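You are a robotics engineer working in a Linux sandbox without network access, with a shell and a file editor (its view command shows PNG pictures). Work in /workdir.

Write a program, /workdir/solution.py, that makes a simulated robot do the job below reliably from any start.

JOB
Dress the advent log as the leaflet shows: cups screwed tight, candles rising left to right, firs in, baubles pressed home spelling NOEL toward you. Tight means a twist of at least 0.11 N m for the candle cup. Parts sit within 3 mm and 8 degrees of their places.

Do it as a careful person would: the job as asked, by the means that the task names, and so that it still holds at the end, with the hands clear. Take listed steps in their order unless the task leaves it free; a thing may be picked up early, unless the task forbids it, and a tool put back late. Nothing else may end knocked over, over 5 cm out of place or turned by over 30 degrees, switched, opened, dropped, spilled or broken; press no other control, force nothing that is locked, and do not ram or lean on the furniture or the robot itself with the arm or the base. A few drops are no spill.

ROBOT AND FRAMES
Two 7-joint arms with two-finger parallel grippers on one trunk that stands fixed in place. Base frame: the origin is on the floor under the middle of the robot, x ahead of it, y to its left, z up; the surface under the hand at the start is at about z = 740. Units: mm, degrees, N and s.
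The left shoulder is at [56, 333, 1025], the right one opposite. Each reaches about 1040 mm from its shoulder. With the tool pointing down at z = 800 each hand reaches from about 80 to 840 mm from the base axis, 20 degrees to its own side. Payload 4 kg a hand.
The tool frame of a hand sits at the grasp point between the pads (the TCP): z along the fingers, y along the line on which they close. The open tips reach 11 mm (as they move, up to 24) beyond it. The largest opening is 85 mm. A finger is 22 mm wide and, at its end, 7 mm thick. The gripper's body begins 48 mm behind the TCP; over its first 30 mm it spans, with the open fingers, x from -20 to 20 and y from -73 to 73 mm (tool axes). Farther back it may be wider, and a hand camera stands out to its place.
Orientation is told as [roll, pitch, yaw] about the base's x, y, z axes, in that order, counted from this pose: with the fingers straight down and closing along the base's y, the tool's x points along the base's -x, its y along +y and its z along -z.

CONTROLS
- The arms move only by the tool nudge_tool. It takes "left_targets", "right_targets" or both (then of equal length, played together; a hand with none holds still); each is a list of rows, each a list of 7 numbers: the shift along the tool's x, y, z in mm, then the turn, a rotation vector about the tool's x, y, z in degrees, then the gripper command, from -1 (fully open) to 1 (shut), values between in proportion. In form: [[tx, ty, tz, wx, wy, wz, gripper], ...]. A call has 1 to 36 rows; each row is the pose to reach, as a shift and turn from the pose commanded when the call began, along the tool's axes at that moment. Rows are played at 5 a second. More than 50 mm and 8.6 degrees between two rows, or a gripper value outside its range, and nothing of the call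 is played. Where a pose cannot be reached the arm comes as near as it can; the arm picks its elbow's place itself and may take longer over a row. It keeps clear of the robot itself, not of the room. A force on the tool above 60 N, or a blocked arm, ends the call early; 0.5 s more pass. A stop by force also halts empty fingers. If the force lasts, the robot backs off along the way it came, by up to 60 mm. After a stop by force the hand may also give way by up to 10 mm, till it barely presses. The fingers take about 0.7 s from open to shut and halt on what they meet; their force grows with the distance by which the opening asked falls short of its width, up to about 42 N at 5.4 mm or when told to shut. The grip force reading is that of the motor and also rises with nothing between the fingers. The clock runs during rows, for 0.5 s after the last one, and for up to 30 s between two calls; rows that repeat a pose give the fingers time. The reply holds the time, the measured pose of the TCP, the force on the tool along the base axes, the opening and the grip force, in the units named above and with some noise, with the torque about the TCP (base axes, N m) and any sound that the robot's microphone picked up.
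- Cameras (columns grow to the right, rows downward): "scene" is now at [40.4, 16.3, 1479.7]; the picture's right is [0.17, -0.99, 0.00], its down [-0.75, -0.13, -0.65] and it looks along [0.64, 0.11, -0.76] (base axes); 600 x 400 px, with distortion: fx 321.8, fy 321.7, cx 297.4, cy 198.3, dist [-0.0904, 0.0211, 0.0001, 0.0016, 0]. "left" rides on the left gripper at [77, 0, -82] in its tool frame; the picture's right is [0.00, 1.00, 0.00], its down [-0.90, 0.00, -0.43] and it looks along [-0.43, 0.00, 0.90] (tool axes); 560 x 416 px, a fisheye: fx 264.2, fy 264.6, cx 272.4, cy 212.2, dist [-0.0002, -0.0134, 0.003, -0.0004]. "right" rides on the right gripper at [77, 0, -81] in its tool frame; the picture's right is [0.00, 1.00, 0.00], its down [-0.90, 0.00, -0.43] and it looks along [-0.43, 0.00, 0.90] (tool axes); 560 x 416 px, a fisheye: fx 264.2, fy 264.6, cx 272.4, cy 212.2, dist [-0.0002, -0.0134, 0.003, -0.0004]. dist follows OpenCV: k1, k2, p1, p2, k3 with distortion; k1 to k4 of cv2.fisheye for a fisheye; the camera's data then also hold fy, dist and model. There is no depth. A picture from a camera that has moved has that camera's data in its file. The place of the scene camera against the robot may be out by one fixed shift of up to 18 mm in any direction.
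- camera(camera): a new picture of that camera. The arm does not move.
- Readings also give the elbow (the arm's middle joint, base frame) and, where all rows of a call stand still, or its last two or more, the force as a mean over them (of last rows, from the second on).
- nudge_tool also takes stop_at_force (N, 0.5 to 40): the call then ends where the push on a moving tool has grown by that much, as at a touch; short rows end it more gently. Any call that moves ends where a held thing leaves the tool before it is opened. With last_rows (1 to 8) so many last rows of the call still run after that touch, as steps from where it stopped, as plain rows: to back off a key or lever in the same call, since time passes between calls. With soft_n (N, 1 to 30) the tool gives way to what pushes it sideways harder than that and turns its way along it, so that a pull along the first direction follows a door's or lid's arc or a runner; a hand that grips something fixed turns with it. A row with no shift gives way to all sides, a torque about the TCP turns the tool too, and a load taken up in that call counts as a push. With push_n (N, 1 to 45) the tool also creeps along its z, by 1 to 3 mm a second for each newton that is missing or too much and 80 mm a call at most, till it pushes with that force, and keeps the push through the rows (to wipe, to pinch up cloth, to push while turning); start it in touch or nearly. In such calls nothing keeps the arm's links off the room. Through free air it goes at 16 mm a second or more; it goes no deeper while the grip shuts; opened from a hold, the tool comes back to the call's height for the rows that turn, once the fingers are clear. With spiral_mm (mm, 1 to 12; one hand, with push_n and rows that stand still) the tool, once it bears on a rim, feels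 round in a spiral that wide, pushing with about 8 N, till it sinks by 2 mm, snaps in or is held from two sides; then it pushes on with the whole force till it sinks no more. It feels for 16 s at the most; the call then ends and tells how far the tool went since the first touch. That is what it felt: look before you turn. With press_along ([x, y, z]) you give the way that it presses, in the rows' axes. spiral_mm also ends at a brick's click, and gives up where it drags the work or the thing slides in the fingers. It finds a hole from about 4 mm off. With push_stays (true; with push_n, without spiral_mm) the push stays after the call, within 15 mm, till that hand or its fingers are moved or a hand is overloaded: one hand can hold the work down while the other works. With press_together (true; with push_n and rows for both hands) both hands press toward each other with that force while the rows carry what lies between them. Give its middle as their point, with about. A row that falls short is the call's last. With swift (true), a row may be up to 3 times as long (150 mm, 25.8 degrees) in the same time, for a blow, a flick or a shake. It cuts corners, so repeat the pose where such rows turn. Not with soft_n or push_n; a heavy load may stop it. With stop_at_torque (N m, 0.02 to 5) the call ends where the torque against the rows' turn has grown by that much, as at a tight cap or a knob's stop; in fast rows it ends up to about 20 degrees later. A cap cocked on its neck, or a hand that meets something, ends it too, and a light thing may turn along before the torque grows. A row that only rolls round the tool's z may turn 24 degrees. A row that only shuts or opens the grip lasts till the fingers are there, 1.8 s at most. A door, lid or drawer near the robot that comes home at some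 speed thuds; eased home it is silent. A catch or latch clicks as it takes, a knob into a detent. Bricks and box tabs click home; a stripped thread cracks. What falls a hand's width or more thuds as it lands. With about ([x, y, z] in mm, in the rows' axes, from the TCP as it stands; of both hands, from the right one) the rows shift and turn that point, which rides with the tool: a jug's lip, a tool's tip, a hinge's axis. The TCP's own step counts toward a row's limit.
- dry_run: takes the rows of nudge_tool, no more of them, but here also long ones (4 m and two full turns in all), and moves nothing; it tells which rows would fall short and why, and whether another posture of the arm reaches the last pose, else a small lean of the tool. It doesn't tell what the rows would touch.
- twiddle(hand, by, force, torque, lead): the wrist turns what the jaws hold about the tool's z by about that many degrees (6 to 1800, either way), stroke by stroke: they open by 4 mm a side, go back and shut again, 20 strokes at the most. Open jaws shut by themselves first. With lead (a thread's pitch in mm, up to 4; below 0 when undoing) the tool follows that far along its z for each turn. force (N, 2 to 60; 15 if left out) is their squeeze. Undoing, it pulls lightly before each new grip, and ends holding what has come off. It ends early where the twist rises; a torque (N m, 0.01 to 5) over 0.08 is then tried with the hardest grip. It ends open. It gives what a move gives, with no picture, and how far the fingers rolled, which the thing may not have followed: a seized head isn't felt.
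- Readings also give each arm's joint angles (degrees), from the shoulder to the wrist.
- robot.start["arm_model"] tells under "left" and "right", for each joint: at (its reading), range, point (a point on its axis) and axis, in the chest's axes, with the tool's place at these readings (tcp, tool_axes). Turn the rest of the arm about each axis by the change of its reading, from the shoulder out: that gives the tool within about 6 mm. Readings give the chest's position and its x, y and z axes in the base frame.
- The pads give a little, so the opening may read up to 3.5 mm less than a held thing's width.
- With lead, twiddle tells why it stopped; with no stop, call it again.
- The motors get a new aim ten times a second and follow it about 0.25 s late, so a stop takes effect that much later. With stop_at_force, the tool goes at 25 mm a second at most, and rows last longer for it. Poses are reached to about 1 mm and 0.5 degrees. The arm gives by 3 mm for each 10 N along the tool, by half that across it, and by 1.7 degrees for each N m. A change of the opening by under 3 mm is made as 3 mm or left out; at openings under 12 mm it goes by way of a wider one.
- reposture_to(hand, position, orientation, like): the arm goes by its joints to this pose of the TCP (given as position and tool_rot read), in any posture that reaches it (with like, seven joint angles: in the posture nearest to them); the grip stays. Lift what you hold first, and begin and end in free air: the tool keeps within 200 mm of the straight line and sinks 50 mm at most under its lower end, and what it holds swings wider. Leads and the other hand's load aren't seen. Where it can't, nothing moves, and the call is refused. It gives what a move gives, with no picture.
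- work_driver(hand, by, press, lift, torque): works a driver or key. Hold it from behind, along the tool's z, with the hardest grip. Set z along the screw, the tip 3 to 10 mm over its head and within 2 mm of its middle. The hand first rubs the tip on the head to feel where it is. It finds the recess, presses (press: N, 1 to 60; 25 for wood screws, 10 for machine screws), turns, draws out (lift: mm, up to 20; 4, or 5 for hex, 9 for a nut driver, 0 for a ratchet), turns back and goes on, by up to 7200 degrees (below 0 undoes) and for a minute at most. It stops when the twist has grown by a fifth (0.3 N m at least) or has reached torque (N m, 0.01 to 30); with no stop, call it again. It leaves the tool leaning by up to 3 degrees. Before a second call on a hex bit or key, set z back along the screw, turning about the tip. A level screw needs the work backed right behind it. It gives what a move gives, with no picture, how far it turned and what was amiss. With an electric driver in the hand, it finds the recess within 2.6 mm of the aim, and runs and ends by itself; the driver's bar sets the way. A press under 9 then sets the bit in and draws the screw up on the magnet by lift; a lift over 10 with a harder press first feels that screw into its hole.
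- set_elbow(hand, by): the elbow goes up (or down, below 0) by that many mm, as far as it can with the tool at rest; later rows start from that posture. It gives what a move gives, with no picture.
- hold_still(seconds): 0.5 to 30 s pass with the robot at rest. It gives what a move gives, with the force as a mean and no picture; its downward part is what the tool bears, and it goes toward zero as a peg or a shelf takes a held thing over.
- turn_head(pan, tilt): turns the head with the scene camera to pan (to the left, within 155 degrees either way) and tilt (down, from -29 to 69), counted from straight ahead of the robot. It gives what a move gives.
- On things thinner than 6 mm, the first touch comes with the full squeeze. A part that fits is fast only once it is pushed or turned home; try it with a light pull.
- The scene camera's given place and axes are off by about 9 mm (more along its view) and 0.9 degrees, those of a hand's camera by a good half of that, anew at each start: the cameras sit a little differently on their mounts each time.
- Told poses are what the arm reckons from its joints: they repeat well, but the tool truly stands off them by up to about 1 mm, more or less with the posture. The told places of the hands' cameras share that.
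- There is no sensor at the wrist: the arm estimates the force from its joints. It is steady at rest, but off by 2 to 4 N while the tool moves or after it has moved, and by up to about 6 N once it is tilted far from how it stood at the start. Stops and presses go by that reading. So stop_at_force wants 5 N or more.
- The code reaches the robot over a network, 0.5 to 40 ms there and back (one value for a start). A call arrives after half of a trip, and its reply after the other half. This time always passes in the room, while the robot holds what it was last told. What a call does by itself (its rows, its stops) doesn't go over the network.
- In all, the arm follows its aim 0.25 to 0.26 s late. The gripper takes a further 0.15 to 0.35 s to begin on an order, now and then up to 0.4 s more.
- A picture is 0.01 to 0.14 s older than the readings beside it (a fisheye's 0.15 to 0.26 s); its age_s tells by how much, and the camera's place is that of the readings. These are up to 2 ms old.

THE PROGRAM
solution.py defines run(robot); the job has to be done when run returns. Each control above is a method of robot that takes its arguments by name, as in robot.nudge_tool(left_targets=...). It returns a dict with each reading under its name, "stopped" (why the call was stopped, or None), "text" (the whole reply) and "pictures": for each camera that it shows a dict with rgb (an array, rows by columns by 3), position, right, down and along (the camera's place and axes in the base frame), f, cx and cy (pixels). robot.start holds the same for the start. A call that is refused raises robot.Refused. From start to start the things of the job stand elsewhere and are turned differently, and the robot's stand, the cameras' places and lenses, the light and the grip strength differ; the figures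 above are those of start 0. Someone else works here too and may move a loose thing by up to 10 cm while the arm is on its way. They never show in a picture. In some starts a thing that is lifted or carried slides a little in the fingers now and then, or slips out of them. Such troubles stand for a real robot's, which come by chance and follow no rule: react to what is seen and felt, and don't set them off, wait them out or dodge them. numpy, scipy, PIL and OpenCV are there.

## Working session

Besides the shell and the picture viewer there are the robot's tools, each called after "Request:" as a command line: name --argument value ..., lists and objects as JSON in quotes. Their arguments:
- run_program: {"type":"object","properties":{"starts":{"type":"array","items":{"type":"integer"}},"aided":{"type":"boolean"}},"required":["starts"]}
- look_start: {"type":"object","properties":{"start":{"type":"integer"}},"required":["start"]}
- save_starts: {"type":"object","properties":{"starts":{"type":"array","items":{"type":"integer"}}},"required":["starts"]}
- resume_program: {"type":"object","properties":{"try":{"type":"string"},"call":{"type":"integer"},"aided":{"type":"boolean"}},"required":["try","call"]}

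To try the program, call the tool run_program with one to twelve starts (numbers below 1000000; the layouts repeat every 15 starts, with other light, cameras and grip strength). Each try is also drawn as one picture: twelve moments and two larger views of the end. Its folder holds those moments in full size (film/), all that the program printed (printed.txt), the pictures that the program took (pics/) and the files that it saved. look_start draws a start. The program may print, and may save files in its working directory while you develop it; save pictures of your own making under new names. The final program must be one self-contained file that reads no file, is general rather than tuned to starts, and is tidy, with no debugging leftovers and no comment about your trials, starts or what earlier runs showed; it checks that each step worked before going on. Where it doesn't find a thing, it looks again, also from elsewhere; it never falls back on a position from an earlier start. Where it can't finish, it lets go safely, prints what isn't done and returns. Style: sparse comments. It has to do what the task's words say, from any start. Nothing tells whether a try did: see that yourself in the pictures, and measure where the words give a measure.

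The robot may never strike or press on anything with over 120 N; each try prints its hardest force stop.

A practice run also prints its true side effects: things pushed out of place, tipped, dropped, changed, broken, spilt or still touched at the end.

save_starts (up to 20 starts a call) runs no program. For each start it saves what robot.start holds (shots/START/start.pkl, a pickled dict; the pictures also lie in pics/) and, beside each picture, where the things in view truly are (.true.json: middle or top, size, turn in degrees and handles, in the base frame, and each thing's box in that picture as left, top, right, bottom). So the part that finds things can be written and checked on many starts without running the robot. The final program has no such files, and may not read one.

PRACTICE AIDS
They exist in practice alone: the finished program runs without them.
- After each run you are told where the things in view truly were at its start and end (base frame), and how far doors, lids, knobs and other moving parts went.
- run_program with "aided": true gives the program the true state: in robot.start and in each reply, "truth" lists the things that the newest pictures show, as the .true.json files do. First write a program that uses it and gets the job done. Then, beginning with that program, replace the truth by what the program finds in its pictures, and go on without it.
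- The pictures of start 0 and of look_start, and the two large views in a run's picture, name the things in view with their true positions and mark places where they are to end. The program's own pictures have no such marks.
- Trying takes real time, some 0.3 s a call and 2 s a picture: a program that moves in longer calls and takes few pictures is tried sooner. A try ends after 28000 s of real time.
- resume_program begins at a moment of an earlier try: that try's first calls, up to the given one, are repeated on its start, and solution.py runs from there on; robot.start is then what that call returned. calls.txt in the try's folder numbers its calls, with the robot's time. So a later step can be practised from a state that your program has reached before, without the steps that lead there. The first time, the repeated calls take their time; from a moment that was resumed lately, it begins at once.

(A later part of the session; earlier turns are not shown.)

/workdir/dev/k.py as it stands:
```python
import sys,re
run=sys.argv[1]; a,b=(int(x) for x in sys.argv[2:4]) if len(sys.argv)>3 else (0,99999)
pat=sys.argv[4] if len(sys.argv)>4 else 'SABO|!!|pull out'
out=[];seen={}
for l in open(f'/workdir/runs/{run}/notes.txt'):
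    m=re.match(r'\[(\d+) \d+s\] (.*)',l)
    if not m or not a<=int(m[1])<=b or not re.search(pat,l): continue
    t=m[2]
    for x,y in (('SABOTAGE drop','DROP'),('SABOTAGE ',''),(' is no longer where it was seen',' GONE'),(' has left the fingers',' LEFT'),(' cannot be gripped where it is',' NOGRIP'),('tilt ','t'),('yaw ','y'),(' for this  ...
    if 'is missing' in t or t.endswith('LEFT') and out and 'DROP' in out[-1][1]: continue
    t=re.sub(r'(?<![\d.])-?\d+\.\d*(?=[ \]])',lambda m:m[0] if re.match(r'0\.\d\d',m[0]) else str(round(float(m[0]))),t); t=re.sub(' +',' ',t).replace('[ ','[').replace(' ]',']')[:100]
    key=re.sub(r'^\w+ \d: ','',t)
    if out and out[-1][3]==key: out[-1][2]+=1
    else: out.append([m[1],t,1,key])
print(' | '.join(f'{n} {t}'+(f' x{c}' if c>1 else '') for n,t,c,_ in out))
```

```bash
cd /workdir/dev && python3 k.py 021_start50 256 425 '.' ; echo; python3 k.py 021_start50 425 1000 'search|hollow|take|!!|laid|twiddle'
```

```text
256 DROP cup [509 -66 884] | 267 survey [486 -73 -91] err [0 0 0] can92* can62* can77* can107* fir* fir* N* O E L cup cup cup cup | 281 search cup False [581 -54 648] err [52 24 -152] t36/0 y-149/57 m 0.00 c 0.00 | 292 search cup False [643 -94 475] err [114 -16 -324] t91/0 y20/57 m 0.00 c 0.00 | 302 search cup True [607 -353 754] err [1 0 0] t2/0 y-48/-103 m 0.98 c 0.84 | 302 hollow True err [1 0 0] t0/0 y-48/-103 | 305 take cup [607 -353 768] -30 err [1 0 0] t0/0 y-48/-103 m 0.98 | 312 hold1 err [1 0 0] t0/0 y-47/-103 -> tool [0 0 0] | 316 poke (0, 0) 0 [487 -73 -91] err [1 0 0] | 317  twiddle [517 -40 814] fingers rolled: 1030.0|strokes: 6 | 318  twiddle [517 -41 814] fingers rolled: 32.0|strokes: 2|stopped: twist at wrist rose to torque asked  | 320 == cup 3 | 325 survey [487 -73 -91] err [1 0 0] can92* can62*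 can77* can107* fir* fir* N* O E L cup cup | 329 take cup [444 -404 768] -30 err [0 0 0] t0/0 y-90/-106 m 0.99 | 335 hold1 err [0 0 0] t0/0 y-90/-107 -> tool [0 0 0] | 337 poke (0, 0) 24 [487 -72 -91] err [1 1 0] | 340 poke (0, 5) 25  | 346 poke (0, 0) 8 [487 -72 -91] err [1 1 0] | 351 poke (1.5, 0) 8  | 355 poke (-1.5, 0) 8  | 360 poke (0, 1.2) 8  | 366 poke (0, -1.2) 8  | 371 poke (3, 0) 8  | 377 poke (-3, 0) 8  | 381 poke (0, 2.4) 8  | 385 poke (0, -2.4) 8  | 390 poke (1.8, 1.4) 8  | 396 poke (1.8, -1.4) 8  | 402 poke (-1.8, 1.4) 8  | 408 poke (-1.8, -1.4) 8  | 414 poke (4.5, 0) 8  | 420 poke (-4.5, 0) 8  | 420 cup 3: cup does not go in | 421 put down cup | 425 laid [424 -337 748] err [-1 -1 -6] t0/0 y-90/-108

425 laid [424 -337 748] err [-1 -1 -6] t0/0 y-90/-108 | 441 search cup True [425 -336 754] err [0 0 0] t178/0 y88/-108 m 0.97 c 0.80 | 441 hollow True err [0 0 0] t0/0 y-92/-108 | 444 take cup [425 -336 768] -30 err [0 0 0] t0/0 y-92/-108 m 0.97 | 533 cup 3: cup does not go in | 538 laid [424 -337 748] err [1 0 -6] t0/0 y-92/-108 | 554 search cup True [423 -337 754] err [0 0 0] t178/0 y100/-108 m 0.97 c 0.78 | 554 hollow True err [0 0 0] t0/0 y-80/-108 | 557 take cup [423 -337 768] -30 err [0 0 0] t0/0 y-80/-108 m 0.97 | 651 cup 3: cup does not go in | 656 laid [424 -336 748] err [0 0 -6] t0/0 y-80/-109 | 672 search cup True [424 -336 754] err [0 0 0] t1/0 y-91/-109 m 0.98 c 0.76 | 672 hollow True err [0 0 0] t0/0 y-91/-109 | 675 take cup [425 -336 768] -30 err [1 0 0] t0/0 y-91/-109 m 0.97 | 765 cup 3: cup does not go in | 770 laid [424 -336 747] err [0 0 -7] t0/0 y-91/-108 | 786 search cup True [424 -335 754] err [0 1 0] t178/0 y89/-108 m 0.97 c 0.78 | 786 hollow True err [0 1 0] t0/0 y-91/-108 | 789 take cup [424 -336 768] -30 err [0 0 0] t0/0 y-91/-108 m 0.97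 | 883 cup 3: cup does not go in | 888 laid [424 -336 749] err [2 1 -5] t0/0 y-91/-109 | 904 search cup True [423 -336 754] err [1 1 0] t2/0 y-47/-109 m 0.97 c 0.80 | 904 hollow True err [1 1 0] t0/0 y-47/-109 | 907 take cup [423 -336 768] -30 err [1 1 0] t0/0 y-47/-109 m 0.97 | 919  twiddle [515 -172 814] fingers rolled: 1030.0|strokes: 6 | 920  twiddle [514 -172 814] fingers rolled: 43.0|strokes: 3|stopped: twist at wrist rose to torque asked | 930 cup 3: cup GONE | 948 search cup False [580 -133 587] err [50 -41 -212] t9/0 y-55/61 m 0.00 c 0.00 | 960 search cup True [528 -92 800] err [-2 0 1] t11/0 y-71/61 m 0.92 c 0.89 | 960 hollow True err [-2 0 3] t11/0 y-71/61 | 963 take cup [529 -90 815] -40 err [-2 0 3] t11/0 y-71/61 m 0.92 | 975  twiddle [517 -106 812] fingers rolled: 1030.0|strokes: 6 | 976  twiddle [518 -106 811] fingers rolled: 41.0|strokes: 2|stopped: twist at wrist rose to torque asked | 990 take candle [772 -390 836] 10 err [2 0 0] t0/0 y-80/-80 m 0.95
```

```bash
cd /workdir/dev && cat p7_hand.py
```

```text
# ---------------------------------------------------------------- hands

CAMERA = vec(77, 0, -82)


def gripper(gap):
    """Points on the outside of the fingers, the gripper's body and the camera, in the tool's frame."""
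    tip, half = tip_reach(gap), gap / 2
    points = [(x, side * (half + y), tip - up)
              for up, thick in ((0, 7), (9, 8.5), (18, 10), (28, 12), (37, 14), (44, 23), (51, 32))
              for side in (-1, 1) for x in (-11, 0, 11) for y in (0, thick / 2, thick)]
    wide = 63 + gap / 8.5
    points += [(x, y, z) for z, deep in ((-48, 20), (-78, 30)) for x in (-deep, 0, deep)
               for y in np.linspace(-wide, wide, 13)]
    points += list(itertools.product((40, 55, 77, 100), (-24, -8, 8, 24), (-105, -85, -64)))
    ring = heading(np.arange(0.0, 360.0, 20.0))
    return np.vstack([points, ring * 45 - 90 * UP, ring * 62 - 165 * UP])


class Hand(Arm):
    def __init__(self, link, name, table):
        super().__init__(link, name)
        self.table, self.mount, self.sightings = table, np.zeros(6), []
        self.held, self.hold, self.width = None, None, 0.0

    def look(self):
        return View(self.link.call('camera', camera=self.name)['pictures'][self.name], self.mount)

    def points(self, p, R, gap):
        local = gripper(gap)
        if self.held:
            here, facing = self.pose()
            local = np.vstack([local, (self.carried().body() - here) @ facing])
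        return p + local @ R.T

    def headroom(self, p, R, gap, heights):
        points = p + gripper(gap) @ R.T
        return (points[:, 2] - heights[cell_of(points)]).min()

    def go(self, p, R, rest=2):
        """Travels to a pose, high enough to clear all that is near the way."""
        a = self.aim[0]
        way = np.linspace(a, p, 12)[:, None, None, :2]
        near = norm(GRID - way).min(0) < 140
        top = self.table.heights()[near].max(initial=TABLE) if self.table.everything() else TABLE + 115
        hang = -min(self.points(np.zeros(3), facing, self.opening)[:, 2].min() for facing in (self.aim[1], R))
        self.travel(p, R, top + hang + 22, rest)

    def park(self):
        self.opening = MAX_GAP
        p, R = vec(370, self.side * 380, 1090), tool(-self.side * 22, 27)
        if self.off(p, R) > 8 or self.gap < 80:
            self.go(p, R)
            self.untwist()

    def leaned(self, p, R, pivot, most):
        """The pose, tipped about a point toward the shoulder as far as it takes to reach it; None if that's too far."""
        axis = unit(np.cross(UP, self.shoulder - pivot))
        for angle in np.arange(0, most + 0.1, min(4.0, max(most / 3, 1))):
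            tip = turn(axis * angle)
            q, S = pivot + tip @ (p - pivot), tip @ R
            if self.reaches(q, S) and self.reaches(q + 30 * UP, S):
                return q, S
        return None

    def within_arm(self, poses, give=0.0):
        """Those of the poses that the arm reaches, followed by those that it reaches if they are tipped a little."""
        straight = [self.leaned(p, R, p, 0) for p, R in poses]
        tipped = [self.leaned(p, R, p + 9 * R[:, 2], give) for (p, R), found in zip(poses, straight) if not found]
        return [pose for pose in straight + tipped if pose]

    def gaze(self, target, yaw, lean, distance):
        """The pose from which the camera has a point in the middle of its picture, as far as the arm allows."""
        R = tool(yaw, lean)
        return self.leaned(target - R @ (vec(-0.38, 0, 0.925) * distance + CAMERA), R, target, 36)

    def peer(self, target, yaw, lean, distance):
        """Takes a picture of a point, as nearly from the asked side as the arm and the room allow."""
        heights = ndimage.maximum_filter(self.table.heights(), 7)
        self.opening = MAX_GAP
        for farther, aside in itertools.product((0, 35, 70, 120), (0, -15, 15, -35, 35)):
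            pose = self.gaze(target, yaw + aside, lean, distance + farther)
            if pose and self.headroom(*pose, MAX_GAP, heights) > 15:
                self.go(*pose)
                return self.look()
        raise Trouble(f'the {self.name} hand cannot look at {np.round(target)}')

    def calibrate(self, angles):
        log = self.table.log
        middle = log.place((0, 0))
        ahead = azimuth(middle - self.shoulder)
        views = [self.peer(middle, ahead + self.side * aside, lean, distance) for aside, lean, distance in angles]
        sightings = self.sightings + [(Log.find(views, near=log.pose) or Log(*log.pose), views)]
        self.mount, self.sightings = calibrate(sightings), sightings
        self.table.move_board(log, sightings[-1][0].pose)

    def lower(self, p, R=None, force=9.0):
        """Comes down to a pose, and stops at a touch on the way."""
        if not self.move(p, R, step=5.0, stop_at_force=force):
            raise Trouble(f'the {self.name} hand met something on its way down')

    def holds(self):
        return max(self.width - 4, 1.5) < self.gap < self.width + 2.5

    def squeeze(self, width):
        self.opening, self.width = 0.0, width
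        self.play([self.aim], rest=0)
        self.play([self.aim], rest=1)
        if not self.holds():
            raise Trouble(f'the {self.name} fingers closed to {self.gap:.0f} mm instead of {width:.0f} mm')

    def close_on(self, p, R, width):
        self.lower(p, R)
        self.settle(p, R, 0.8)
        if self.off(p, R) > 3:
            raise Trouble(f'the {self.name} hand fell short of {np.round(p)}')
        self.squeeze(width)

    def grasp(self, thing, p, R):
        """Grips a part at a pose just ahead of the hand; the pads draw it to their middle and square it."""
        self.close_on(p, R, thing.span(p, R))
        p, R = self.pose()
        pads = R[:, 1]
        if self.width == Fir.width:
            thing.rotate(turn_onto(thing.front * np.sign(thing.front @ pads), pads), p)
        elif not isinstance(thing, Bauble) and abs(thing.axis @ pads) < 0.7:
            thing.rotate(turn_onto(thing.axis, thing.axis - (thing.axis @ pads) * pads), p)
        grasped = thing.middle if isinstance(thing, Bauble) else thing.point((p - thing.foot) @ thing.axis)
        thing.foot = thing.foot - ((grasped - p) @ pads) * pads
        self.table.forget(thing)
        thing.holder = self.name
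        self.attach(thing.sink(0))

    def check_grip(self):
        if not self.holds():
            raise Trouble(f'the {self.held.name} has left the fingers')

    def attach(self, thing):
        p, R = self.pose()
        self.held, self.hold = thing, ((thing.foot - p) @ R, R.T @ thing.R)

    def carried(self):
        p, R = self.pose()
        self.held.foot, self.held.R = p + R @ self.hold[0], R @ self.hold[1]
        return self.held

    def slipped(self, down):
        """Allows for the held part having slid along the fingers, by so much in height."""
        if abs(down) > 1.5:
            self.hold = self.hold[0] - vec(0, 0, down / self.aim[1][2, 2]), self.hold[1]

    def placing(self, foot, R):
        """The tool's pose that brings the held part to a foot and an orientation."""
        facing = R @ self.hold[1].T
        return foot - facing @ self.hold[0], facing

    def upright(self, yaw):
        """The held part's orientation when it stands upright with the tool at that yaw."""
        facing = turn_onto(tool(0) @ self.hold[1][:, 2], UP) @ tool(0)
        return turn([0, 0, yaw - yaw_of(facing)]) @ facing @ self.hold[1]

    def resting(self):
        """The held part's orientation when it rests on the table, the tool at yaw 0 and as steep as may be."""
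        R = tool(0) @ self.hold[1]
        tilt = angle_between(R[:, 2], UP)
        hinge = unit(np.cross(UP, R[:, 2])) if tilt > 0.01 else vec(0, 1, 0)
        return turn(hinge * (min(self.held.RESTS, key=lambda rest: abs(rest - tilt)) - tilt)) @ R

    def let_go(self, play=9.0, rise=50.0):
        self.open_to(min(self.gap + play, MAX_GAP))
        self.held = None
        p, R = self.aim
        self.move(self.within_reach(p + rise * unit(UP - R[:, 2]), R), step=14.0, rest=2)

    def press(self, force, **options):
        self.play([self.aim], rest=5, push_n=force, press_along=(-UP @ self.aim[1]).tolist(), **options)

    def twiddle(self, by, torque):
        """Turns what is between the fingers on a thread; returns how far, and whether the torque was reached."""
        reply = self.link.call('twiddle', hand=self.name, by=by, force=20, torque=torque, lead=float(np.sign(by)))
        self.aim, self.opening = self.pose(), self.gap
        return abs(float(reply['fingers rolled'])), 'torque asked' in reply['text']
```

```bash
cd /workdir/dev && sed -n 1,300p p5_things.py
```

```text
# ---------------------------------------------------------------- parts

def turned(*profile):
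    """Convex pieces of a solid of revolution, from its (height, radius) pairs."""
    ring = heading(np.arange(0.0, 360.0, 15.0))
    return [np.vstack([ring * r + UP * z for z, r in pair]) for pair in zip(profile, profile[1:])]


def slab(bottom, low_width, top, top_width):
    return np.array([(x, side * width / 2, z) for x in (-2, 2) for side in (-1, 1)
                     for z, width in ((bottom, low_width), (top, top_width))], float)


def stance(axis, front):
    front = unit(front - (front @ axis) * axis)
    return np.column_stack([front, np.cross(axis, front), axis])


# Strokes of the letters and numerals, as (mm to the right, mm up from their middle).
GLYPHS = {
    'N': [[(-6.4, -9.5), (-6.4, 9.7)], [(-9, 9.7), (-4.9, 9.7), (6.2, -9), (6.5, 9.7)], [(4, 9.7), (9, 9.7)]],
    'O': [[(7.8 * np.cos(a), 9.7 * np.sin(a)) for a in np.linspace(0, 2 * np.pi, 17)]],
    'E': [[(6.3, 4), (6.3, 7.2), (-8, 7.2)], [(-4.1, 7.2), (-4.1, -13.5), (7, -13.5), (8, -7)],
          [(-4.1, -2.5), (3.7, -2.5)], [(3.7, 1), (3.7, -6)]],
    'L': [[(-8, 9.7), (-0.5, 9.7)], [(-4.2, 9.7), (-4.2, -10), (6.5, -10), (8, -4)]],
    '1': [[(-4.5, 6), (0.5, 8.5), (0.5, -9)], [(-4, -9), (4.5, -9)]],
    '2': [[(-5, 5), (-2.5, 8.5), (2, 8.5), (3.7, 4.5), (2, 0), (-5, -8), (5, -8)]],
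    '3': [[(-4.1, 6.5), (-0.6, 8.8), (3.1, 6.5), (2.4, 2.5), (-0.6, 1), (3.7, -1.5), (4.2, -5.5), (0.4, -9),
           (-4.6, -7.5)]],
    '4': [[(2.4, -9.5), (2.4, 8.5), (-5.6, -4), (6.4, -4)]],
}


class Thing:
    """A part. Its own origin is at its foot, its z runs up along it and its x out of its front."""
    name, tint, pieces, length, width = '', '', (), 0.0, 0.0
    SPARE = 17.0  # how much wider than the part the fingers open
    GIVE = 6.0  # how far a grip may be tipped to bring it within reach
    RESTS = (0, 90)  # the tilts at which it rests on the table
    POSTURES = [(tilt, 0) for tilt in (0, 35, 65, 90, 115)]  # tilts and rolls in which it may have come to lie
    COVER = 0.5  # the least share of its outline that shows its colour
    BALANCE = 0.47
    LEGIBLE = 0.45

    def __init__(self, foot, R=None):
        self.foot, self.R = np.array(foot, float), turn([0, 0, 180]) if R is None else R
        self.match = self.cover = self.roundness = 0.0
        self.holder = None

    @property
    def axis(self):
        return self.R[:, 2]

    @property
    def front(self):
        return self.R[:, 0]

    @property
    def tilt(self):
        return angle_between(self.axis, UP)

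    @property
    def standing(self):
        return self.tilt < 20

    @property
    def middle(self):
        return self.point(self.length / 2)

    def point(self, height):
        return self.foot + height * self.axis

    def solids(self):
        return [self.foot + piece @ self.R.T for piece in self.pieces]

    def bulk(self):
        return self.solids()

    def body(self):
        return np.vstack(self.bulk())

    def relief(self):
        """The part's height over the cells of the table."""
        return np.max([footprint(solid) * solid[:, 2].max() for solid in self.solids()], 0)

    def sink(self, depth):
        """Leaves so much of the foot out of the outline as is hidden in a hole."""
        return self

    def copy(self):
        return copy.copy(self)

    def rotate(self, rotation, pivot):
        self.foot, self.R = pivot + rotation @ (self.foot - pivot), rotation @ self.R

    def flip(self):
        self.rotate(turn(180 * self.R[:, 1]), self.point(self.BALANCE * self.length))
        return self

    def resembles(self, other):
        return other.name == self.name and other.length == self.length

    def span(self, p, R):
        """The part's width between the pads of a tool."""
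        return self.width

    def aslant(self, height, back):
        """A grip of a tilted part from beyond its top, after which the hand can set it upright."""
        R = tool(azimuth(self.axis), 35 - self.tilt)
        return [(self.point(height) - back * R[:, 2], R)] if self.tilt < 100 else []

    def pinch(self, height, R, reach, least):
        """A grip of the axis at a height, with fingers that reach so far kept off the ground."""
        point, steep = self.point(height), -R[2, 2]
        lowest = self.body()[:, 2].min() + reach * steep + 11 * abs(R[2, 0])
        return point - max((lowest - point[2]) / steep, least) * R[:, 2], R

    def loose_grips(self):
        """Grips that do for laying the part elsewhere."""
        if self.standing:
            return [(self.point(max(self.length - 15, 27.5)), tool(yaw)) for yaw in by_nearness(-30)]
        if self.tilt > 160:
            return [(self.middle - 17 * R[:, 2], R) for R in (tool(yaw, 35) for yaw in by_nearness(0))]
        return [self.pinch(share * self.length, tool(azimuth(self.axis) + flip, lean), 25.5, 12)
                for lean in (0, 20, -20) for share in (0.47, 0.3, 0.65) for flip in (0, 180)]

    def evidence(self, view):
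        """Pixels that speak for the part, and those that speak against it."""
        own = view.tint(self.tint)
        return own, (1 - own) * np.maximum(view.tint('table'), view.tint('wood') * (view.light > -0.33))

    def fit(self, views, shifts=(20, 20, 0), turns=(0, 0, 0), axes=np.eye(3), pivot=None, hidden=(), blurs=(3, 1.2)):
        """Moves the part till its outline lies on the pictures; shifts and turns tell how far it may be off."""
        foot, R = self.foot, self.R
        pivot = foot if pivot is None else pivot
        spread = vec(*shifts, *turns)
        free = np.flatnonzero(spread)
        windows = [w for w in (Window(view, self, hidden) for view in views) if w.shape]
        state = np.zeros(6)

        def misses(values, blur):
            self.foot, self.R = foot, R
            self.rotate(turn(axes @ values[3:]), pivot)
            self.foot = self.foot + axes @ values[:3]
            return np.concatenate([w.misses(self, blur) for w in windows] + [values[free] / spread[free]])

        for blur in blurs if len(free) else ():
            now = misses(state, blur)
            for _ in range(6):
                probes = np.diag([0.6] * 3 + [1.5] * 3)[free]
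                slope = np.array([misses(state + d, blur) - misses(state - d, blur) for d in probes])
                step = np.linalg.lstsq(slope.T / 2, -now, rcond=None)[0] @ probes
                tries = [(misses(state + share * step, blur), share) for share in (0.5, 1, 2)]
                then, share = min(tries, key=lambda t: t[0] @ t[0])
                if then @ then > 0.997 * (now @ now):
                    break
                now, state = then, state + share * step
        misses(state, 1)
        right, wrong, area = np.sum([w.tally(self) for w in windows] + [np.zeros(3)], 0)
        self.match, self.cover = right / (right + wrong + 1e-6), right / (area + 1e-6)
        return self

    def find_again(self, views, hidden):
        """Measures the part where it rests; False if it is not there."""
        self.fit(views, (12, 12, 0), (0, 0, 0 if abs(self.axis[2]) > 0.94 else 10), pivot=self.middle, hidden=hidden)
        return self.match > 0.8 and self.cover > 0.8 * self.COVER

    def centre_in(self, views, centre, hidden):
        """The middle of what has the part's colour around a point."""
        images = [view.tint(self.tint) * view.without(hidden, 3) for view in views]
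        for _ in range(4):
            rows, targets = [np.diag([0.01, 0.01, 0.05])], [centre * (0.01, 0.01, 0.05)]
            for view, image in zip(views, images):
                radius = (self.length / 2 + 16) * view.focal[0] / norm(centre - view.origin)
                weight = image * (norm(view.pixels - view.project(centre)) < radius)
                if weight.sum() > 30:
                    rows.append(np.array(across(view.rays(ndimage.center_of_mass(weight)[::-1]))))
                    targets.append(rows[-1] @ view.origin)
            centre = np.linalg.lstsq(np.vstack(rows), np.concatenate(targets), rcond=None)[0]
        return centre

    def search(self, views, centre, hidden):
        """Finds how the part lies around a point; False if it is not there."""
        def refined(guess):
            return guess.fit(views, (10, 10, 10), (15, 15, 15), pivot=guess.middle, hidden=hidden, blurs=(5, 2.5, 1.2))

        def merit(guess):
            return guess.match + 0.3 * guess.cover

        guesses = []
        for (tilt, roll), yaw in itertools.product(self.POSTURES, range(0, 360, 20)):
            guess = self.copy()
            guess.R = turn([0, 0, yaw]) @ turn([0, tilt, 0]) @ turn([0, 0, roll])
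            guess.foot = centre - self.BALANCE * self.length * guess.axis
            guesses.append(guess.fit(views, (0, 0, 0), hidden=hidden))
        best = max(map(refined, sorted(guesses, key=merit)[-3:]), key=merit)
        best = max(best, refined(best.copy().flip()), key=merit)
        self.foot, self.R, self.match, self.cover = best.foot, best.R, best.match, best.cover
        return self.match > 0.8 and self.cover > self.COVER

    def rest_on(self, floor):
        """Squares the part to a level on which it nearly stands or lies."""
        if abs(self.body()[:, 2].min() - floor) < 4:
            for direction in (self.axis, self.front):
                if abs(direction[2]) > 0.988:
                    self.rotate(turn_onto(direction, UP * direction[2]), self.middle)
            if abs(self.axis[2]) < 0.1:
                self.rotate(turn_onto(self.axis, at_height(self.axis, 0)), self.middle)
            self.foot = self.foot + (floor - self.body()[:, 2].min()) * UP

    def read_front(self, views):
        """Turns the part's front to where its letter or numeral is seen; returns how well that matched."""
        height, glyph = self.label()
        spins, rises = np.meshgrid(np.arange(-180.0, 180.0), np.arange(-13.0, 13.1, 0.5))
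        radius = self.girth(height + rises)
        points = self.foot + (heading(spins) * radius[..., None] + (height + rises)[..., None] * UP) @ self.R.T
        normals = unit(points - self.hub(height + rises))
        near = slice(180 - 42, 180 + 43)
        flat = np.dstack([radius * np.sin(np.radians(spins)), rises])[:, near]
        line = np.vstack([np.linspace(a, b, 25) for stroke in GLYPHS[glyph] for a, b in zip(stroke, stroke[1:])])
        wanted = np.array([np.exp(-(norm(flat[:, :, None] - line - (0, rise)).min(-1) / 1.3) ** 2).ravel()
                           for rise in np.arange(-3, 3.1, 0.75)])
        scores = np.zeros(360)
        for view in views:
            ink = view.at(self.ink(view), points)
            weight = np.clip(3 * np.sum(normals * unit(view.origin - points), -1) - 0.9, 0, 1)
            for i in range(360):
                w, seen = (np.roll(image, 180 - i, 1)[:, near].ravel() for image in (weight, ink))
                if w.mean() > 0.45:
                    a, b = wanted - (wanted @ w)[:, None] / w.sum(), seen - seen @ w / w.sum()
                    scores[i] = max(scores[i], *(a @ (w * b) / np.sqrt(a ** 2 @ w * ((b * b + 0.003) @ w))))
        if scores.max() > self.LEGIBLE:
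            self.R = self.R @ turn([0, 0, scores.argmax() - 180])
        return scores.max()


class Window:
    """The piece of a picture around a part."""

    def __init__(self, view, thing, hidden):
        pixels = view.project(thing.body())
        self.view = view
        self.low = np.clip(pixels.min(0) - 18, 0, view.size).astype(int)
        high = np.clip(pixels.max(0) + 18, 0, view.size).astype(int)
        self.shape = tuple(high - self.low)[::-1] if (high - self.low).min() > 20 else None
        if self.shape:
            solids = [item.screen(view, thing.body()) if isinstance(item, Board) else [item] for item in hidden]
            self.shown = 1 - cv2.dilate(self.draw(sum(solids, [])), np.ones((3, 3)))
            box = slice(self.low[1], high[1]), slice(self.low[0], high[0])
            self.own, self.bare = (image[box] * self.shown for image in thing.evidence(view))

    def draw(self, solids):
        return self.view.draw(solids, self.low, self.shape, 4)

    def misses(self, thing, blur):
        mask = self.draw(thing.solids())
        return 2 * cv2.GaussianBlur(mask * self.bare - (1 - mask) * self.own, (0, 0), blur).ravel()

    def tally(self, thing):
        mask = self.draw(thing.solids())
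        ring = cv2.dilate(mask, np.ones((13, 13))) - mask
        area = (mask * (0.3 + 0.7 * self.shown)).sum()
        return (mask * self.own).sum(), (mask * self.bare + ring * self.own).sum(), area


class Group(Thing):
    """Several parts of one colour that stand fixed to each other."""

    def __init__(self, origin, members):
        super().__init__(origin, np.eye(3))
        self.tint = members[0].tint
        self.pieces = [solid - origin for member in members for solid in member.solids()]


class Cup(Thing):
    name, tint, length, width = 'cup', 'brass', 28.0, 30.0
    BALANCE = 0.5
    pieces = turned((0, 15), (28, 15))

    def grips(self):
        return self.loose_grips() if self.standing else self.aslant(14, 17)

    def loose_grips(self):
        endwise = [self.pinch(14, tool(azimuth(self.axis) + side), 25.5, 12) for side in (90, -90)]
        return super().loose_grips() + (endwise if abs(self.axis[2]) < 0.2 else [])

    def span(self, p, R):
        return self.length if abs(self.axis @ R[:, 1]) > 0.7 else self.width

    def hollow(self, views):
        """Whether the pictures show the inner rim of a mouth at the cup's top."""
        inside, rim = (self.point(self.length) + r * heading(np.arange(0.0, 360.0, 10.0)) @ self.R.T for r in (9.6, 13))
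        return any(np.median(abs(view.at(view.light, rim) - view.at(view.light, inside))) > 0.13 for view in views)

    def evidence(self, view):
        own, bare = super().evidence(view)
        if self.holder is None and norm(self.foot - view.origin) > 280:
            own = np.maximum(own, view.tint('wood') * (view.light < -0.36))
```

```bash
cd /workdir/dev && cat p6_table.py
```

```text
# ---------------------------------------------------------------- the table

def cell_of(points):
    cells = np.round((np.asarray(points)[..., :2] - GRID[0, 0]) / CELL).astype(int)
    cells = np.clip(cells, 0, np.array(GRID.shape[:2]) - 1)
    return cells[..., 0], cells[..., 1]


def footprint(solid):
    mask = np.zeros(GRID.shape[:2], np.uint8)
    corners = np.round((solid[:, 1::-1] - GRID[0, 0, ::-1]) / CELL * 16).astype(np.int32)
    return cv2.fillConvexPoly(mask, cv2.convexHull(corners), 1, cv2.LINE_8, 4) > 0


def room_around(blocked):
    return ndimage.distance_transform_edt(~blocked) * CELL


def facing(board):
    return turn([0, 0, board.yaw - 90])


class Table:
    """What stands where, as last seen."""
    FAR_EDGE = 800.0

    def __init__(self):
        self.log = self.pick_rack = self.candle_rack = None
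        self.things, self.fitted = [], {}
        self.clutter = np.zeros(GRID.shape[:2], bool)

    @property
    def boards(self):
        return [board for board in (self.log, self.pick_rack, self.candle_rack) if board]

    def floor(self):
        heights = np.full(GRID.shape[:2], TABLE)
        for board in self.boards:
            heights[board.clearance(GRID) < 0] = board.top
        return heights

    def heights(self, skip=()):
        reliefs = [thing.relief() for thing in self.everything(skip)]
        return np.max([self.floor(), TABLE + 18 * self.clutter, *reliefs], 0)

    def everything(self, skip=()):
        return [thing for thing in self.things + list(self.fitted.values()) if thing not in skip]

    def solids(self, skip=()):
        return [solid for thing in self.everything(skip) for solid in thing.bulk()]

    def around(self, thing):
        """What may hide a part or be taken for it."""
        return self.solids([thing]) + self.boards

    def like(self, model):
        return [thing for thing in self.things if model.resembles(thing)]

    def forget(self, thing):
        self.things = [other for other in self.things if other is not thing]
        self.fitted = {place: other for place, other in self.fitted.items() if other is not thing}

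    def move_board(self, board, pose):
        """Takes a new pose for a board and for what it holds."""
        spin, old = turn([0, 0, pose[2] - board.yaw]), at_height(board.pose, 0)
        for thing in self.everything():
            if thing.holder == board.name:
                thing.rotate(spin, old)
                thing.foot = thing.foot + at_height(pose, 0) - old
        board.pose = vec(*pose)

    def track(self, board, view, spot=None):
        """Follows a board into a close picture; returns how far it had moved, or None if it does not show."""
        seen = type(board)(*board.pose)
        if not seen.snap([view], 8.0, spot):
            return None
        moved = norm(seen.place(board.marks) - board.place(board.marks)).min()
        self.move_board(board, seen.pose)
        return moved

    def find_boards(self, views):
        found = []
        for kind, old in zip((Log, PickRack, CandleRack), (self.log, self.pick_rack, self.candle_rack)):
            board = kind.find(views, [b for b in found if b])
            if board and old:
                if kind is Log:
                    board.pose[2] += 180 * round((old.yaw - board.yaw) / 180)
                    board.snap(views)
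                if kind is not Log or norm((board.pose - old.pose) * (1, 1, 2)) > 6:
                    self.move_board(old, board.pose)
            found.append(old or board)
        self.log, self.pick_rack, self.candle_rack = found

    def read(self, views):
        """Takes stock of all that the pictures show."""
        self.find_boards(views)
        self.things = []
        if self.candle_rack:
            self.things += self.racked_candles(views)
        if self.pick_rack:
            self.things += self.racked_firs(views)
        for letter in 'NOEL':
            if ('bauble', 'NOEL'.index(letter)) not in self.fitted:
                self.things += self.find_bauble(views, letter)
        self.things += self.find_cups(views)
        self.find_clutter(views)

    def peaks(self, view, image, lift, radius, least):
        """Places on the table and the boards where a colour fills a disc, the best first."""
        points = level(0)
        points[..., 2] = self.floor() + lift
        seen = view.at(image * view.unobstructed() * view.without(self.solids(), 3), points)
        seen = cv2.GaussianBlur(seen, (0, 0), radius / CELL / 1.5) * (GRID[..., 0] < self.FAR_EDGE + 40)
        tops = (seen >= ndimage.maximum_filter(seen, 9)) & (seen > least)
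        return points[tops][np.argsort(-seen[tops])][:12]

    def find_cups(self, views):
        """The cups that stand on the bare table."""
        cups = []
        for view in views:
            for point in self.peaks(view, view.tint('brass'), 17, 12, 0.4):
                cup = Cup(point - 17 * UP).fit([view], hidden=self.solids())
                if cup.match > 0.72 and cup.cover > 0.65 and cup.foot[2] < TABLE + 1:
                    cups.append((norm(cup.foot - view.origin) / cup.match, cup))
        kept = []
        for _, cup in sorted(cups, key=lambda pair: pair[0]):
            if all(norm(cup.middle - other.middle) > 27 for other in kept):
                kept.append(cup)
        return kept

    def find_bauble(self, views, letter):
        seats = [Seat(board, hole, 0, 14) for board in (self.pick_rack, self.log) if board for hole in board.holes]
        seats = [seat for seat in seats if all(norm(seat.foot - t.foot) > 10 for t in self.fitted.values())]
        found = []
        for view in views:
            spots = self.peaks(view, view.tint(Bauble.COLOURS[letter]), Bauble.RADIUS, 15, 0.3)
            guesses = [Bauble(spot, letter) for spot in spots]
            for seat in seats:
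                guesses.append(Bauble(seat.foot + Bauble.STEM * UP, letter, facing(seat.board)))
                guesses[-1].holder = seat.board.name
            for ball in guesses:
                ball.fit_ball([view])
                in_place = not ball.holder or min(norm(seat.foot - ball.foot) for seat in seats) < 7
                score = ball.likeness(view) * in_place
                if score > 0.55:
                    found.append((score + 0.1 * bool(ball.holder) - norm(ball.middle - view.origin) / 2000, ball))
        if not found:
            return []
        ball = max(found, key=lambda pair: pair[0])[1]
        return [ball if ball.holder else ball.find_pin(views)]

    def strays(self, views, model):
        """Guesses at a part like the model: where its colour shows and no known thing stands."""
        if isinstance(model, Bauble):
            return self.find_bauble(views, model.letter)
        guesses = []
        for view in views:
            for spot in self.peaks(view, view.tint(model.tint), 10, 9, 0.45):
                if abs(spot[1]) < 520:
                    guesses.append(model.copy())
                    guesses[-1].foot = spot - 10 * UP
        return guesses

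    def racked_firs(self, views):
        rack, firs = self.pick_rack, []
        for slot in rack.slots:
            fir = Fir(rack.place(slot, rack.top - 12), facing(rack)).sink(12)
            fir.holder = rack.name
            if fir.fit(views, (4, 4, 0)).match > 0.6 and fir.cover > 0.3:
                firs.append(fir)
        return firs

    def racked_candles(self, views):
        """Finds which length of candle stands in which hole of the rack."""
        rack = self.candle_rack

        def candles(lengths):
            return [Candle(rack.place(hole, rack.top - 12), facing(rack), length, 12)
                    for hole, length in zip(rack.holes, lengths) if length]

        def misfit(lengths):
            masks = (w.draw([s for candle in candles(lengths) for s in candle.solids()]) for w in windows)
            return sum((m * (w.bare + 0.2 * (1 - w.own)) + (1 - m) * w.own).sum() for m, w in zip(masks, windows))

        lengths = [Candle.LENGTHS[-1]] * 4
        whole = Group(rack.place((0, 0)), candles(lengths))
        near = [s for thing in self.fitted.values() for s in thing.bulk()]
        windows = [w for w in (Window(view, whole, near) for view in views) if w.shape]
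        for _ in range(3):
            for i in range(4):
                lengths[i] = min((0,) + Candle.LENGTHS, key=lambda x: misfit(lengths[:i] + [x] + lengths[i + 1:]))
            if any(lengths):
                spin = 4 * (np.count_nonzero(lengths) > 1)
                group = Group(rack.place((0, 0)), candles(lengths)).fit(views, (8, 8, 0), (0, 0, spin), hidden=near)
                rack.pose = vec(*group.foot[:2], rack.yaw + azimuth(group.front))
        found = candles(lengths)
        for candle in found:
            candle.holder = rack.name
        return found

    def find_clutter(self, views):
        """Marks what is neither bare table nor a known thing, the floor beside the table included."""
        known = self.solids() + [solid for board in self.boards for solid in board.solids()]
        bare, other, seen = np.zeros((3, *GRID.shape[:2]), bool)
        for view in views:
            free = view.unobstructed()
            shown, table = view.at(free * view.without(known, 9), level(TABLE + 4)) > 0.5, view.tint('table')
            is_table = view.at(table, level(TABLE + 4)) > 0.7
            bare, other = bare | (shown & is_table), other | (shown & ~is_table)
            seen |= view.at(free, level(TABLE)) > 0.5
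        self.clutter = ndimage.binary_opening((other & ~bare) | ~seen, np.ones((2, 2)))

    def free_spot(self, near, room, avoid=False):
        space = room_around((self.heights() > TABLE) | avoid | (GRID[..., 0] > 700) | (abs(GRID[..., 1]) > 520))
        inward = np.maximum(40 * abs(np.sign(near[1])) - np.sign(near[1]) * GRID[..., 1], 0)
        cost = norm(GRID - near[:2]) + 12 * np.maximum(room - space, 0) + 2 * inward
        best = np.unravel_index(cost.argmin(), cost.shape)
        if space[best] < 0.6 * room:
            raise Trouble('there is no free place on the table')
        return at_height(GRID[best], TABLE)

    def log_route(self, goal):
        """Poses that lead the log to face the robot near the goal, and keep it off the racks and the other kit."""
        log = self.log
        fixed = self.clutter & (log.clearance(GRID) > 15)
        fixed |= GRID[..., 0] > max(self.FAR_EDGE - 20, np.vstack(log.solids())[:, 0].max() + 14)
        for board in self.boards[1:]:
            fixed |= board.clearance(GRID) < 0
        movable = np.zeros_like(fixed)
        for thing in self.things:
            movable |= footprint(thing.body()) & (not thing.holder)
        xs, ys = log.pose[0] + 12 * np.arange(-30, 8), log.pose[1] + 12 * np.arange(-18, 19)
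        yaws = np.arange(-180.0, 180.0, 7.5)
        centres = np.stack(np.meshgrid(xs, ys, indexing='ij'), -1)
        outline = [(x, y) for x in np.linspace(-180, 180, 25) for y in np.linspace(-57, 57, 5)]
        spaces = room_around(fixed), room_around(movable)
        cells = [cell_of(centres[:, :, None] + Log(0, 0, yaw).place(outline)[:, :2]) for yaw in yaws]
        hard, soft = (np.stack([space[c].min(-1) for c in cells], -1) for space in spaces)
        toll = 1 + np.maximum(28 - hard, 0) ** 2 / 20 + 1.5 * (soft < 22) + 10 * (abs(wrap(2 * yaws)) < 1)
        start = (30, 18, int(np.round((wrap(log.yaw) + 180) / 7.5)) % len(yaws))
        allowed = hard >= min(10, hard[start])
        front = int(np.flatnonzero(yaws == -90)[0])
        finish = norm((centres - goal) * (1, 0.7)) ** 2 / 60 + 8 * (soft[..., front] < 40)
        finish += np.maximum(45 - hard[..., front], 0)
        moves = [(np.array(m), norm(vec(*m) * (1, 1, 1.5))) for m in itertools.product((-1, 0, 1), repeat=3) if any(m)]
        queue, before = [(0.0, start, None)], {}
        while queue:
            cost, node, parent = heapq.heappop(queue)
            if node in before:
                continue
            before[node] = parent
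            if node == ():
                break
            if node[2] == front:
                heapq.heappush(queue, (cost + finish[node[:2]], (), node))
            for (i, j, k), length in moves:
                step = (node[0] + i, node[1] + j, (node[2] + k) % len(yaws))
                if 0 <= step[0] < len(xs) and 0 <= step[1] < len(ys) and allowed[step] and step not in before:
                    heapq.heappush(queue, (cost + 0.3 * length * toll[step], step, node))
        if () not in before:
            raise Trouble('there is no room to turn the log')
        route, node = [], before[()]
        while node is not None:
            route.insert(0, (xs[node[0]], ys[node[1]], yaws[node[2]]))
            node = before[node]
        route = np.array([log.pose] * 2 + route[1:] + route[-1:])
        route[:, 2] = np.unwrap(route[:, 2], period=360)
        return ndimage.uniform_filter1d(route, 3, 0, mode='nearest')
```

```bash
cd /workdir/dev && cat s3.py s1.py rp.py; sed -n 300,515p p5_things.py
```

```text
from s2 import *
import time
def boards(run,c):
    pose=None
    for l in open(f'/workdir/runs/{run}/notes.txt'):
        m=re.match(r'\[(\d+) \d+s\] survey \[(.*?)\]',l)
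        if m and int(m[1])<=c: pose=[float(x) for x in m[2].split()]
    return [Log(*pose)]
for name in sys.argv[1].split(','):
  for run,c,d,th,Vs in allcases('search',name,sys.argv[2] if len(sys.argv)>2 else '020',lim=1):
    t=d['truth']; t0=time.time()
    hid=[h if isinstance(h,np.ndarray) else eval(h[0])(*h[1]) for h in d['hidden']]
    if run<'021': hid+=boards(run,c)
    ok=th.search(Vs,d['centre'],hid); th.rest_on(785 if t['centre'][2]>790 and name=='cup' else 740)
    h=''
    if name=='cup':
        if th.axis[2]<0: th.flip()
        h=''.join('-+'[int(x.hollow([V]))] if unit(V.origin-x.middle)@x.axis>0.55 else '.' for x in (th,th.copy().flip()) for V in Vs)
    print('%s:%d'%(run[-2:],c),'T' if ok else 'FAIL',np.round(th.middle-t['centre']).astype(int).tolist(),'t%.0f/%d'%(th.tilt,t['tilt']),'%.2f %.2f'%(th.match,th.cover),h,end=' | ')
  print('%.1fs'%(time.time()-t0))
from f2 import *
import sys
def load(run,c,kind='search'):
    d=pickle.load(open(f'/workdir/runs/{run}/d_{kind}_{c}.pkl','rb')); t=d['thing']
    cs=[k for k in sorted(index(run)) if k<=real(run)[c]][-len(d['origins']):]
    Vs=[RV(run,k) for k in cs]
    for V,o,a in zip(Vs,d['origins'],d['axes']): V.origin,V.axes=o,a
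    th={'cup':lambda:Cup(t['foot'],t['R']),'candle':lambda:Candle(t['foot'],t['R'],t['length']),'fir':lambda:Fir(t['foot'],t['R'])}[t['name']]()
    return d,th,Vs
def crop(V,c,r,img=None,n=150):
    u=V.project(c); k=r*V.focal[0]/norm(c-V.origin)
    M=np.array([[n/2/k,0,n/2-u[0]*n/2/k],[0,n/2/k,n/2-u[1]*n/2/k]])
    return cv2.warpAffine(V.rgb if img is None else img,M,(n,n),flags=cv2.INTER_LINEAR)
if __name__=='__main__':
    ims=[]
    for a in sys.argv[1:]:
        run,c=a.split(':'); d,th,Vs=load('020_start'+run,int(c)); c=vec(*d['truth']['centre']); r=th.length/2+22
        ims+=[crop(V,c,r,pic('020_start'+run,k)['rgb'].copy()) for V,k in zip(Vs,[k for k in sorted(index('020_start'+run)) if k<=real('020_start'+run)[int(a.split(':')[1])]][-4:])]
        ims+=[crop(V,c,r,(255*np.dstack([th.evidence(V)[1],th.evidence(V)[0],0*V.light])).astype(np.uint8)) for V in Vs]
    sheet(ims,cols=8)
import glob,json,cv2,re,numpy as np,functools
@functools.lru_cache(None)
def index(run):
    d=f'/workdir/runs/{run}'
    calls=[int(l.split()[0]) for l in open(d+'/calls.txt') if l.split() and l.split()[-1]=='camera']
    fs=sorted([f for f in glob.glob(d+'/pics/*.png') if '/000_' not in f],key=lambda f:int(f.split('/')[-1].split('_')[0]))
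    assert len(calls)>=len(fs),(len(calls),len(fs))
    return dict(zip(calls[len(calls)-len(fs):],fs))
def pfile(run,call): return index(run)[call]
def pic(run,call):
    f=pfile(run,call); P=json.load(open(f[:-4]+'.json')); P={k:(np.array(v) if isinstance(v,list) else v) for k,v in P.items()}
    P['rgb']=cv2.imread(f)[...,::-1]; P['hand']=f[:-4].split('_')[-1]; return P
def mounts(run):
    M={}
    for l in open((glob.glob(f'/workdir/runs/{run}/notes.txt')+[f'/workdir/runs/{run}/printed.txt'])[0]):
        m=re.search(r'mount (\w+) (\[.*?\])',l)
        if m: M[m[1]]=np.array(eval(m[2]))
    return M
@functools.lru_cache(None)
def real(run):
    return {int(l.split()[0]):i+1 for i,l in enumerate(open(f'/workdir/runs/{run}/joints.txt'))}
if __name__=='__main__':
    import sys; from mont import mont
    import argparse
    a=argparse.ArgumentParser(); a.add_argument('run'); a.add_argument('calls',type=int,nargs='*'); a.add_argument('-c',type=int,default=3); a.add_argument('-s',type=float,default=1); a.add_argument('-k',default=None)
    a=a.parse_args()
    if not a.calls: print(' '.join('%d%s'%(c,f.split('_')[-1][0]) for c,f in index(a.run).items()))
    else: mont([pfile(a.run,c) for c in a.calls],'/workdir/v/a.png',a.c,a.s,True,a.k and list(map(int,a.k.split(','))))
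            own = np.maximum(own, view.tint('wood') * (view.light < -0.36))
        return own, (1 - own) * bare


class Candle(Thing):
    name, tint, width = 'candle', 'red', 22.0
    LENGTHS = (62.0, 77.0, 92.0, 107.0)

    def __init__(self, foot, R=None, length=62.0, sunk=0.0):
        super().__init__(foot, R)
        self.length = length
        self.sink(sunk)

    def sink(self, depth):
        shaft = [(z, 11) for z in np.linspace(depth or 2, self.length - 12, 4)]
        self.pieces = turned(*([] if depth else [(0, 9.8)]), *shaft, (self.length - 6, 2))
        return self

    def grips(self):
        if not self.standing:
            return self.aslant(self.length - 36, 23.5)
        return [(self.point(self.length - 15), tool(azimuth(self.front) + 180 + aside, lean))
                for lean in (22, 28, 15) for aside in (0, 10, -10, 20, -20)]

    def evidence(self, view):
        own, bare = super().evidence(view)
        own = np.maximum(own, np.clip((view.warm - 0.5) / 0.2, 0, 1))
        return own, (1 - own) * np.maximum(bare, view.tint('brass'))

    def label(self):
        return self.length - 31.5, str(self.LENGTHS.index(self.length) + 1)

    def girth(self, heights):
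        return np.full_like(heights, 11)

    def hub(self, heights):
        return self.point(heights[..., None])

    def ink(self, view):
        return np.clip(np.exp(view.logs[..., 1]), 0, 0.8)


class Fir(Thing):
    name, tint, length, width = 'fir', 'green', 92.0, 4.0
    POSTURES = Thing.POSTURES + [(106, 90), (102, 45), (102, -45)]
    COVER, BALANCE = 0.3, 0.37
    EDGES = {-1.0: 30.0, 20.0: 48.0, 43.0: 34.5}  # height of a finger on the edge: the width there
    crown = [slab(11.5, 48, 34, 23), slab(34, 34.5, 57.5, 16.5), slab(57.5, 21.5, 91, 0.5)]
    pieces = crown + [slab(0, 30, 12, 30)]

    def sink(self, depth):
        self.pieces = self.crown if depth else Fir.pieces
        return self

    def span(self, p, R):
        if abs(self.front @ R[:, 1]) > 0.7:
            return self.width
        height = (p + 22 * R[:, 2] - self.foot) @ self.axis
        return self.EDGES[min(self.EDGES, key=lambda edge: abs(edge - height))]

    def by_edges(self, heights, leans):
        down = -self.front * np.sign(self.front[2])
        poses = [stance(down, side * self.axis) @ turn([0, lean, 0]) for lean in leans for side in (-1, 1)]
        return [self.pinch(height, R, tip_reach(self.EDGES[height]) + 0.2, 17)
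                for R in poses if R[2, 2] < -0.5 for height in heights]

    def grips(self):
        if not self.standing:
            return self.by_edges([-1.0], [0])
        return [(self.point(72), tool(azimuth(self.front) + side)) for side in (90, -90)]

    def loose_grips(self):
        return self.grips() if self.standing else self.by_edges(self.EDGES, (0, 20, -20, 40, -40))


class Bauble(Thing):
    name, tint, length, width = 'bauble', 'brass', 67.0, 45.0
    RADIUS, STEM, LYING = 22.5, 44.5, 62.0
    SPARE, GIVE, RESTS = 13.0, 16.0, (LYING,)
    COLOURS = {'N': 'red', 'O': 'champagne', 'E': 'blue', 'L': 'copper'}
    pieces = turned((0, 2.0), (14, 2.5)) + turned((14, 7.3), (23, 7.3))
    ball = np.vstack(turned(*[(44.5 - 22.5 * np.cos(a), 22.5 * np.sin(a)) for a in np.linspace(0, np.pi, 11)]))

    def __init__(self, centre, letter, R=None):
        super().__init__(centre, R)
        self.letter, self.foot = letter, self.foot - self.STEM * self.axis

    @property
    def middle(self):
        return self.point(self.STEM)

    def bulk(self):
        return self.solids() + [self.sphere()]

    def relief(self):
        rise = np.sqrt(np.maximum(self.RADIUS ** 2 - norm(GRID - self.middle[:2]) ** 2, 0))
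        return np.maximum(super().relief(), (rise > 0) * (self.middle[2] + rise))

    def sink(self, depth):
        self.pieces = Bauble.pieces[1:] if depth else Bauble.pieces
        return self

    def resembles(self, other):
        return other.name == self.name and other.letter == self.letter

    def grips(self):
        if self.standing:
            poses = [tool(azimuth(self.front) + 180 + aside, lean) for lean in (22, 16) for aside in (0, 8, -8, 16, -16)]
        elif abs(self.tilt - self.LYING) < 10:
            poses = [tool(azimuth(self.axis) + aside, lean) for lean in (-30, -36) for aside in (0, 12, -12)]
        else:
            poses = []
        return [(self.middle - 7 * R[:, 2], R) for R in poses]

    def loose_grips(self):
        along = azimuth(self.axis)
        yaws = sorted(by_nearness(0), key=lambda y: abs(wrap(2 * y)) + abs(wrap(y + along + 60)) / 6)
        return [(self.middle + 7 * UP, tool(along + y)) for y in yaws if abs(wrap(2 * y)) <= 100]

    def sphere(self):
        return self.foot + self.ball @ self.R.T

    def label(self):
        return self.STEM + 4.5, self.letter

    def girth(self, heights):
        return np.sqrt(self.RADIUS ** 2 - (heights - self.STEM) ** 2)

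    def hub(self, heights):
        return self.middle

    def ink(self, view):
        return view.tint('red') if self.letter == 'O' else np.clip(np.exp(view.logs.min(-1)), 0, 0.9)

    def circle(self, view, search=7.0):
        """The ball's middle by its outline in one picture, and the share of the outline that shows."""
        centre = self.middle
        a, b = across(unit(centre - view.origin))
        distance = norm(centre - view.origin)
        radius = (self.RADIUS - 0.5) * distance / np.sqrt(distance ** 2 - self.RADIUS ** 2)
        around = heading(np.arange(0.0, 360.0, 5.0))[:, :2]
        steps = np.arange(-2 * search - 3, 2 * search + 3, 0.25)
        points = centre + (radius + steps)[:, None, None] * (around @ np.array([a, b]))
        colours = np.dstack([view.at(image, points) for image in (view.light, 2.5 * view.warm, 2.5 * view.yellow)])
        edge = np.tanh(norm(ndimage.gaussian_filter1d(colours, 1.5 * distance / 150, 0, order=1)) * distance / 6)
        shifts = np.arange(-search, search + 0.1, 0.5)
        tries = np.array(list(itertools.product(shifts, shifts, np.arange(-1.5, 1.6, 0.5))))
        basis = np.column_stack([around, np.ones(len(around))])
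        rim, columns = tries @ basis.T, np.arange(len(around))
        rows = np.round((rim - steps[0]) / 0.25).astype(int)
        outside = edge[np.minimum(rows + 10, len(steps) - 1), columns]
        best = (edge[rows, columns] - 0.4 * outside).mean(1).argmax()
        near = np.clip(rows[best] + np.arange(-5, 6)[:, None], 0, len(steps) - 1)
        weight = edge[near, columns] ** 3 + 1e-6
        found, strength = np.average(steps[near], 0, weight), edge[near, columns].max(0)
        fit = least_squares(lambda x: (basis @ x - found) * strength, tries[best], loss='soft_l1', f_scale=0.25).x
        seen = centre + fit[0] * a + fit[1] * b
        share = np.mean((abs(basis @ fit - found) < 0.6) & (strength > 0.35))
        return view.origin + (seen - view.origin) * radius / (radius + fit[2]), share

    def fit_ball(self, views, spread=(20, 20, 0.3), axes=np.eye(3)):
        rows, shares = [axes.T / vec(*spread)[:, None]], []
        targets = [rows[0] @ self.middle]
        for view in views:
            centre, share = self.circle(view)
            shares.append(share)
            if share > 0.35:
                along, scale = unit(centre - view.origin), norm(centre - view.origin) / 150
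                rows.append(np.array([*across(along), along / 6 / scale]) * share / (0.5 * scale))
                targets.append(rows[-1] @ centre)
        self.foot = np.linalg.lstsq(np.vstack(rows), np.concatenate(targets), rcond=None)[0] - self.STEM * self.axis
        self.roundness = max(shares)
        return self

    def likeness(self, view):
        """How well a picture shows a mirror ball of this letter's colour here, from 0 to 1."""
        centre, share = self.circle(view)
        a, b = across(unit(centre - view.origin))
        disc = np.array([centre + u * a + v * b for u in range(-18, 19, 3) for v in range(-18, 19, 3)
                         if np.hypot(u, v) < 19])
        colour = view.at(view.tint(self.COLOURS[self.letter]), disc).mean()
        glitter = view.at(view.light, disc).std()
        return share * min(colour / 0.5, 1) * min(glitter / 0.12, 1)

    def fit_pin(self, views, hidden=()):
        return self.fit(views, (0, 0, 0), (15, 15, 0), self.R, self.middle, [self.sphere(), *hidden], (2, 1))

    def find_again(self, views, hidden):
        if self.fit_ball(views).roundness < 0.6 or self.likeness(views[0]) < 0.5:
            return False
        if self.holder:
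            return self.read_front(views[:1]) > self.LEGIBLE or self.holder != Log.name
        self.fit_pin(views, hidden)
        if abs(self.tilt - self.LYING) < 7:
            self.rotate(turn(unit(np.cross(UP, self.axis)) * (self.LYING - self.tilt)), self.middle)
        return True

    def refit(self, view, R):
        """Measures the bauble between the pads of a tool: it is a little off their middle, or has slid along them."""
        slid = (self.copy().fit_ball([view], (0.01, 1, 8), R).foot - self.foot) @ R[:, 2]
        self.foot = self.foot + slid * (R[:, 2] if abs(slid) > 2.8 else 0.7 * R[:, 0])

    def find_pin(self, views):
        """Tries the ways in which a bauble can lie, and keeps the one that the pictures bear out."""
        centre, best = self.middle, (-np.inf, None)
        for tilt, yaw in itertools.product((self.LYING, 82, 102), range(0, 360, 6)):
            R = turn([0, 0, yaw]) @ turn([0, -tilt, 0]) @ turn([0, 0, -90])
            points = centre - np.linspace(25, 43, 7)[:, None] * R[:, 2]
            score = 0.0
            for view in views:
                clear = norm(np.cross(unit(points - view.origin), centre - view.origin)) > self.RADIUS + 1
                own, bare = (view.at(e, points) for e in self.evidence(view))
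                score += (clear * (own - 0.7 * bare)).sum() / norm(centre - view.origin)
            best = max(best, (score, R), key=lambda b: b[0])
        self.rotate(best[1] @ self.R.T, centre)
        return self.fit_pin(views)
```

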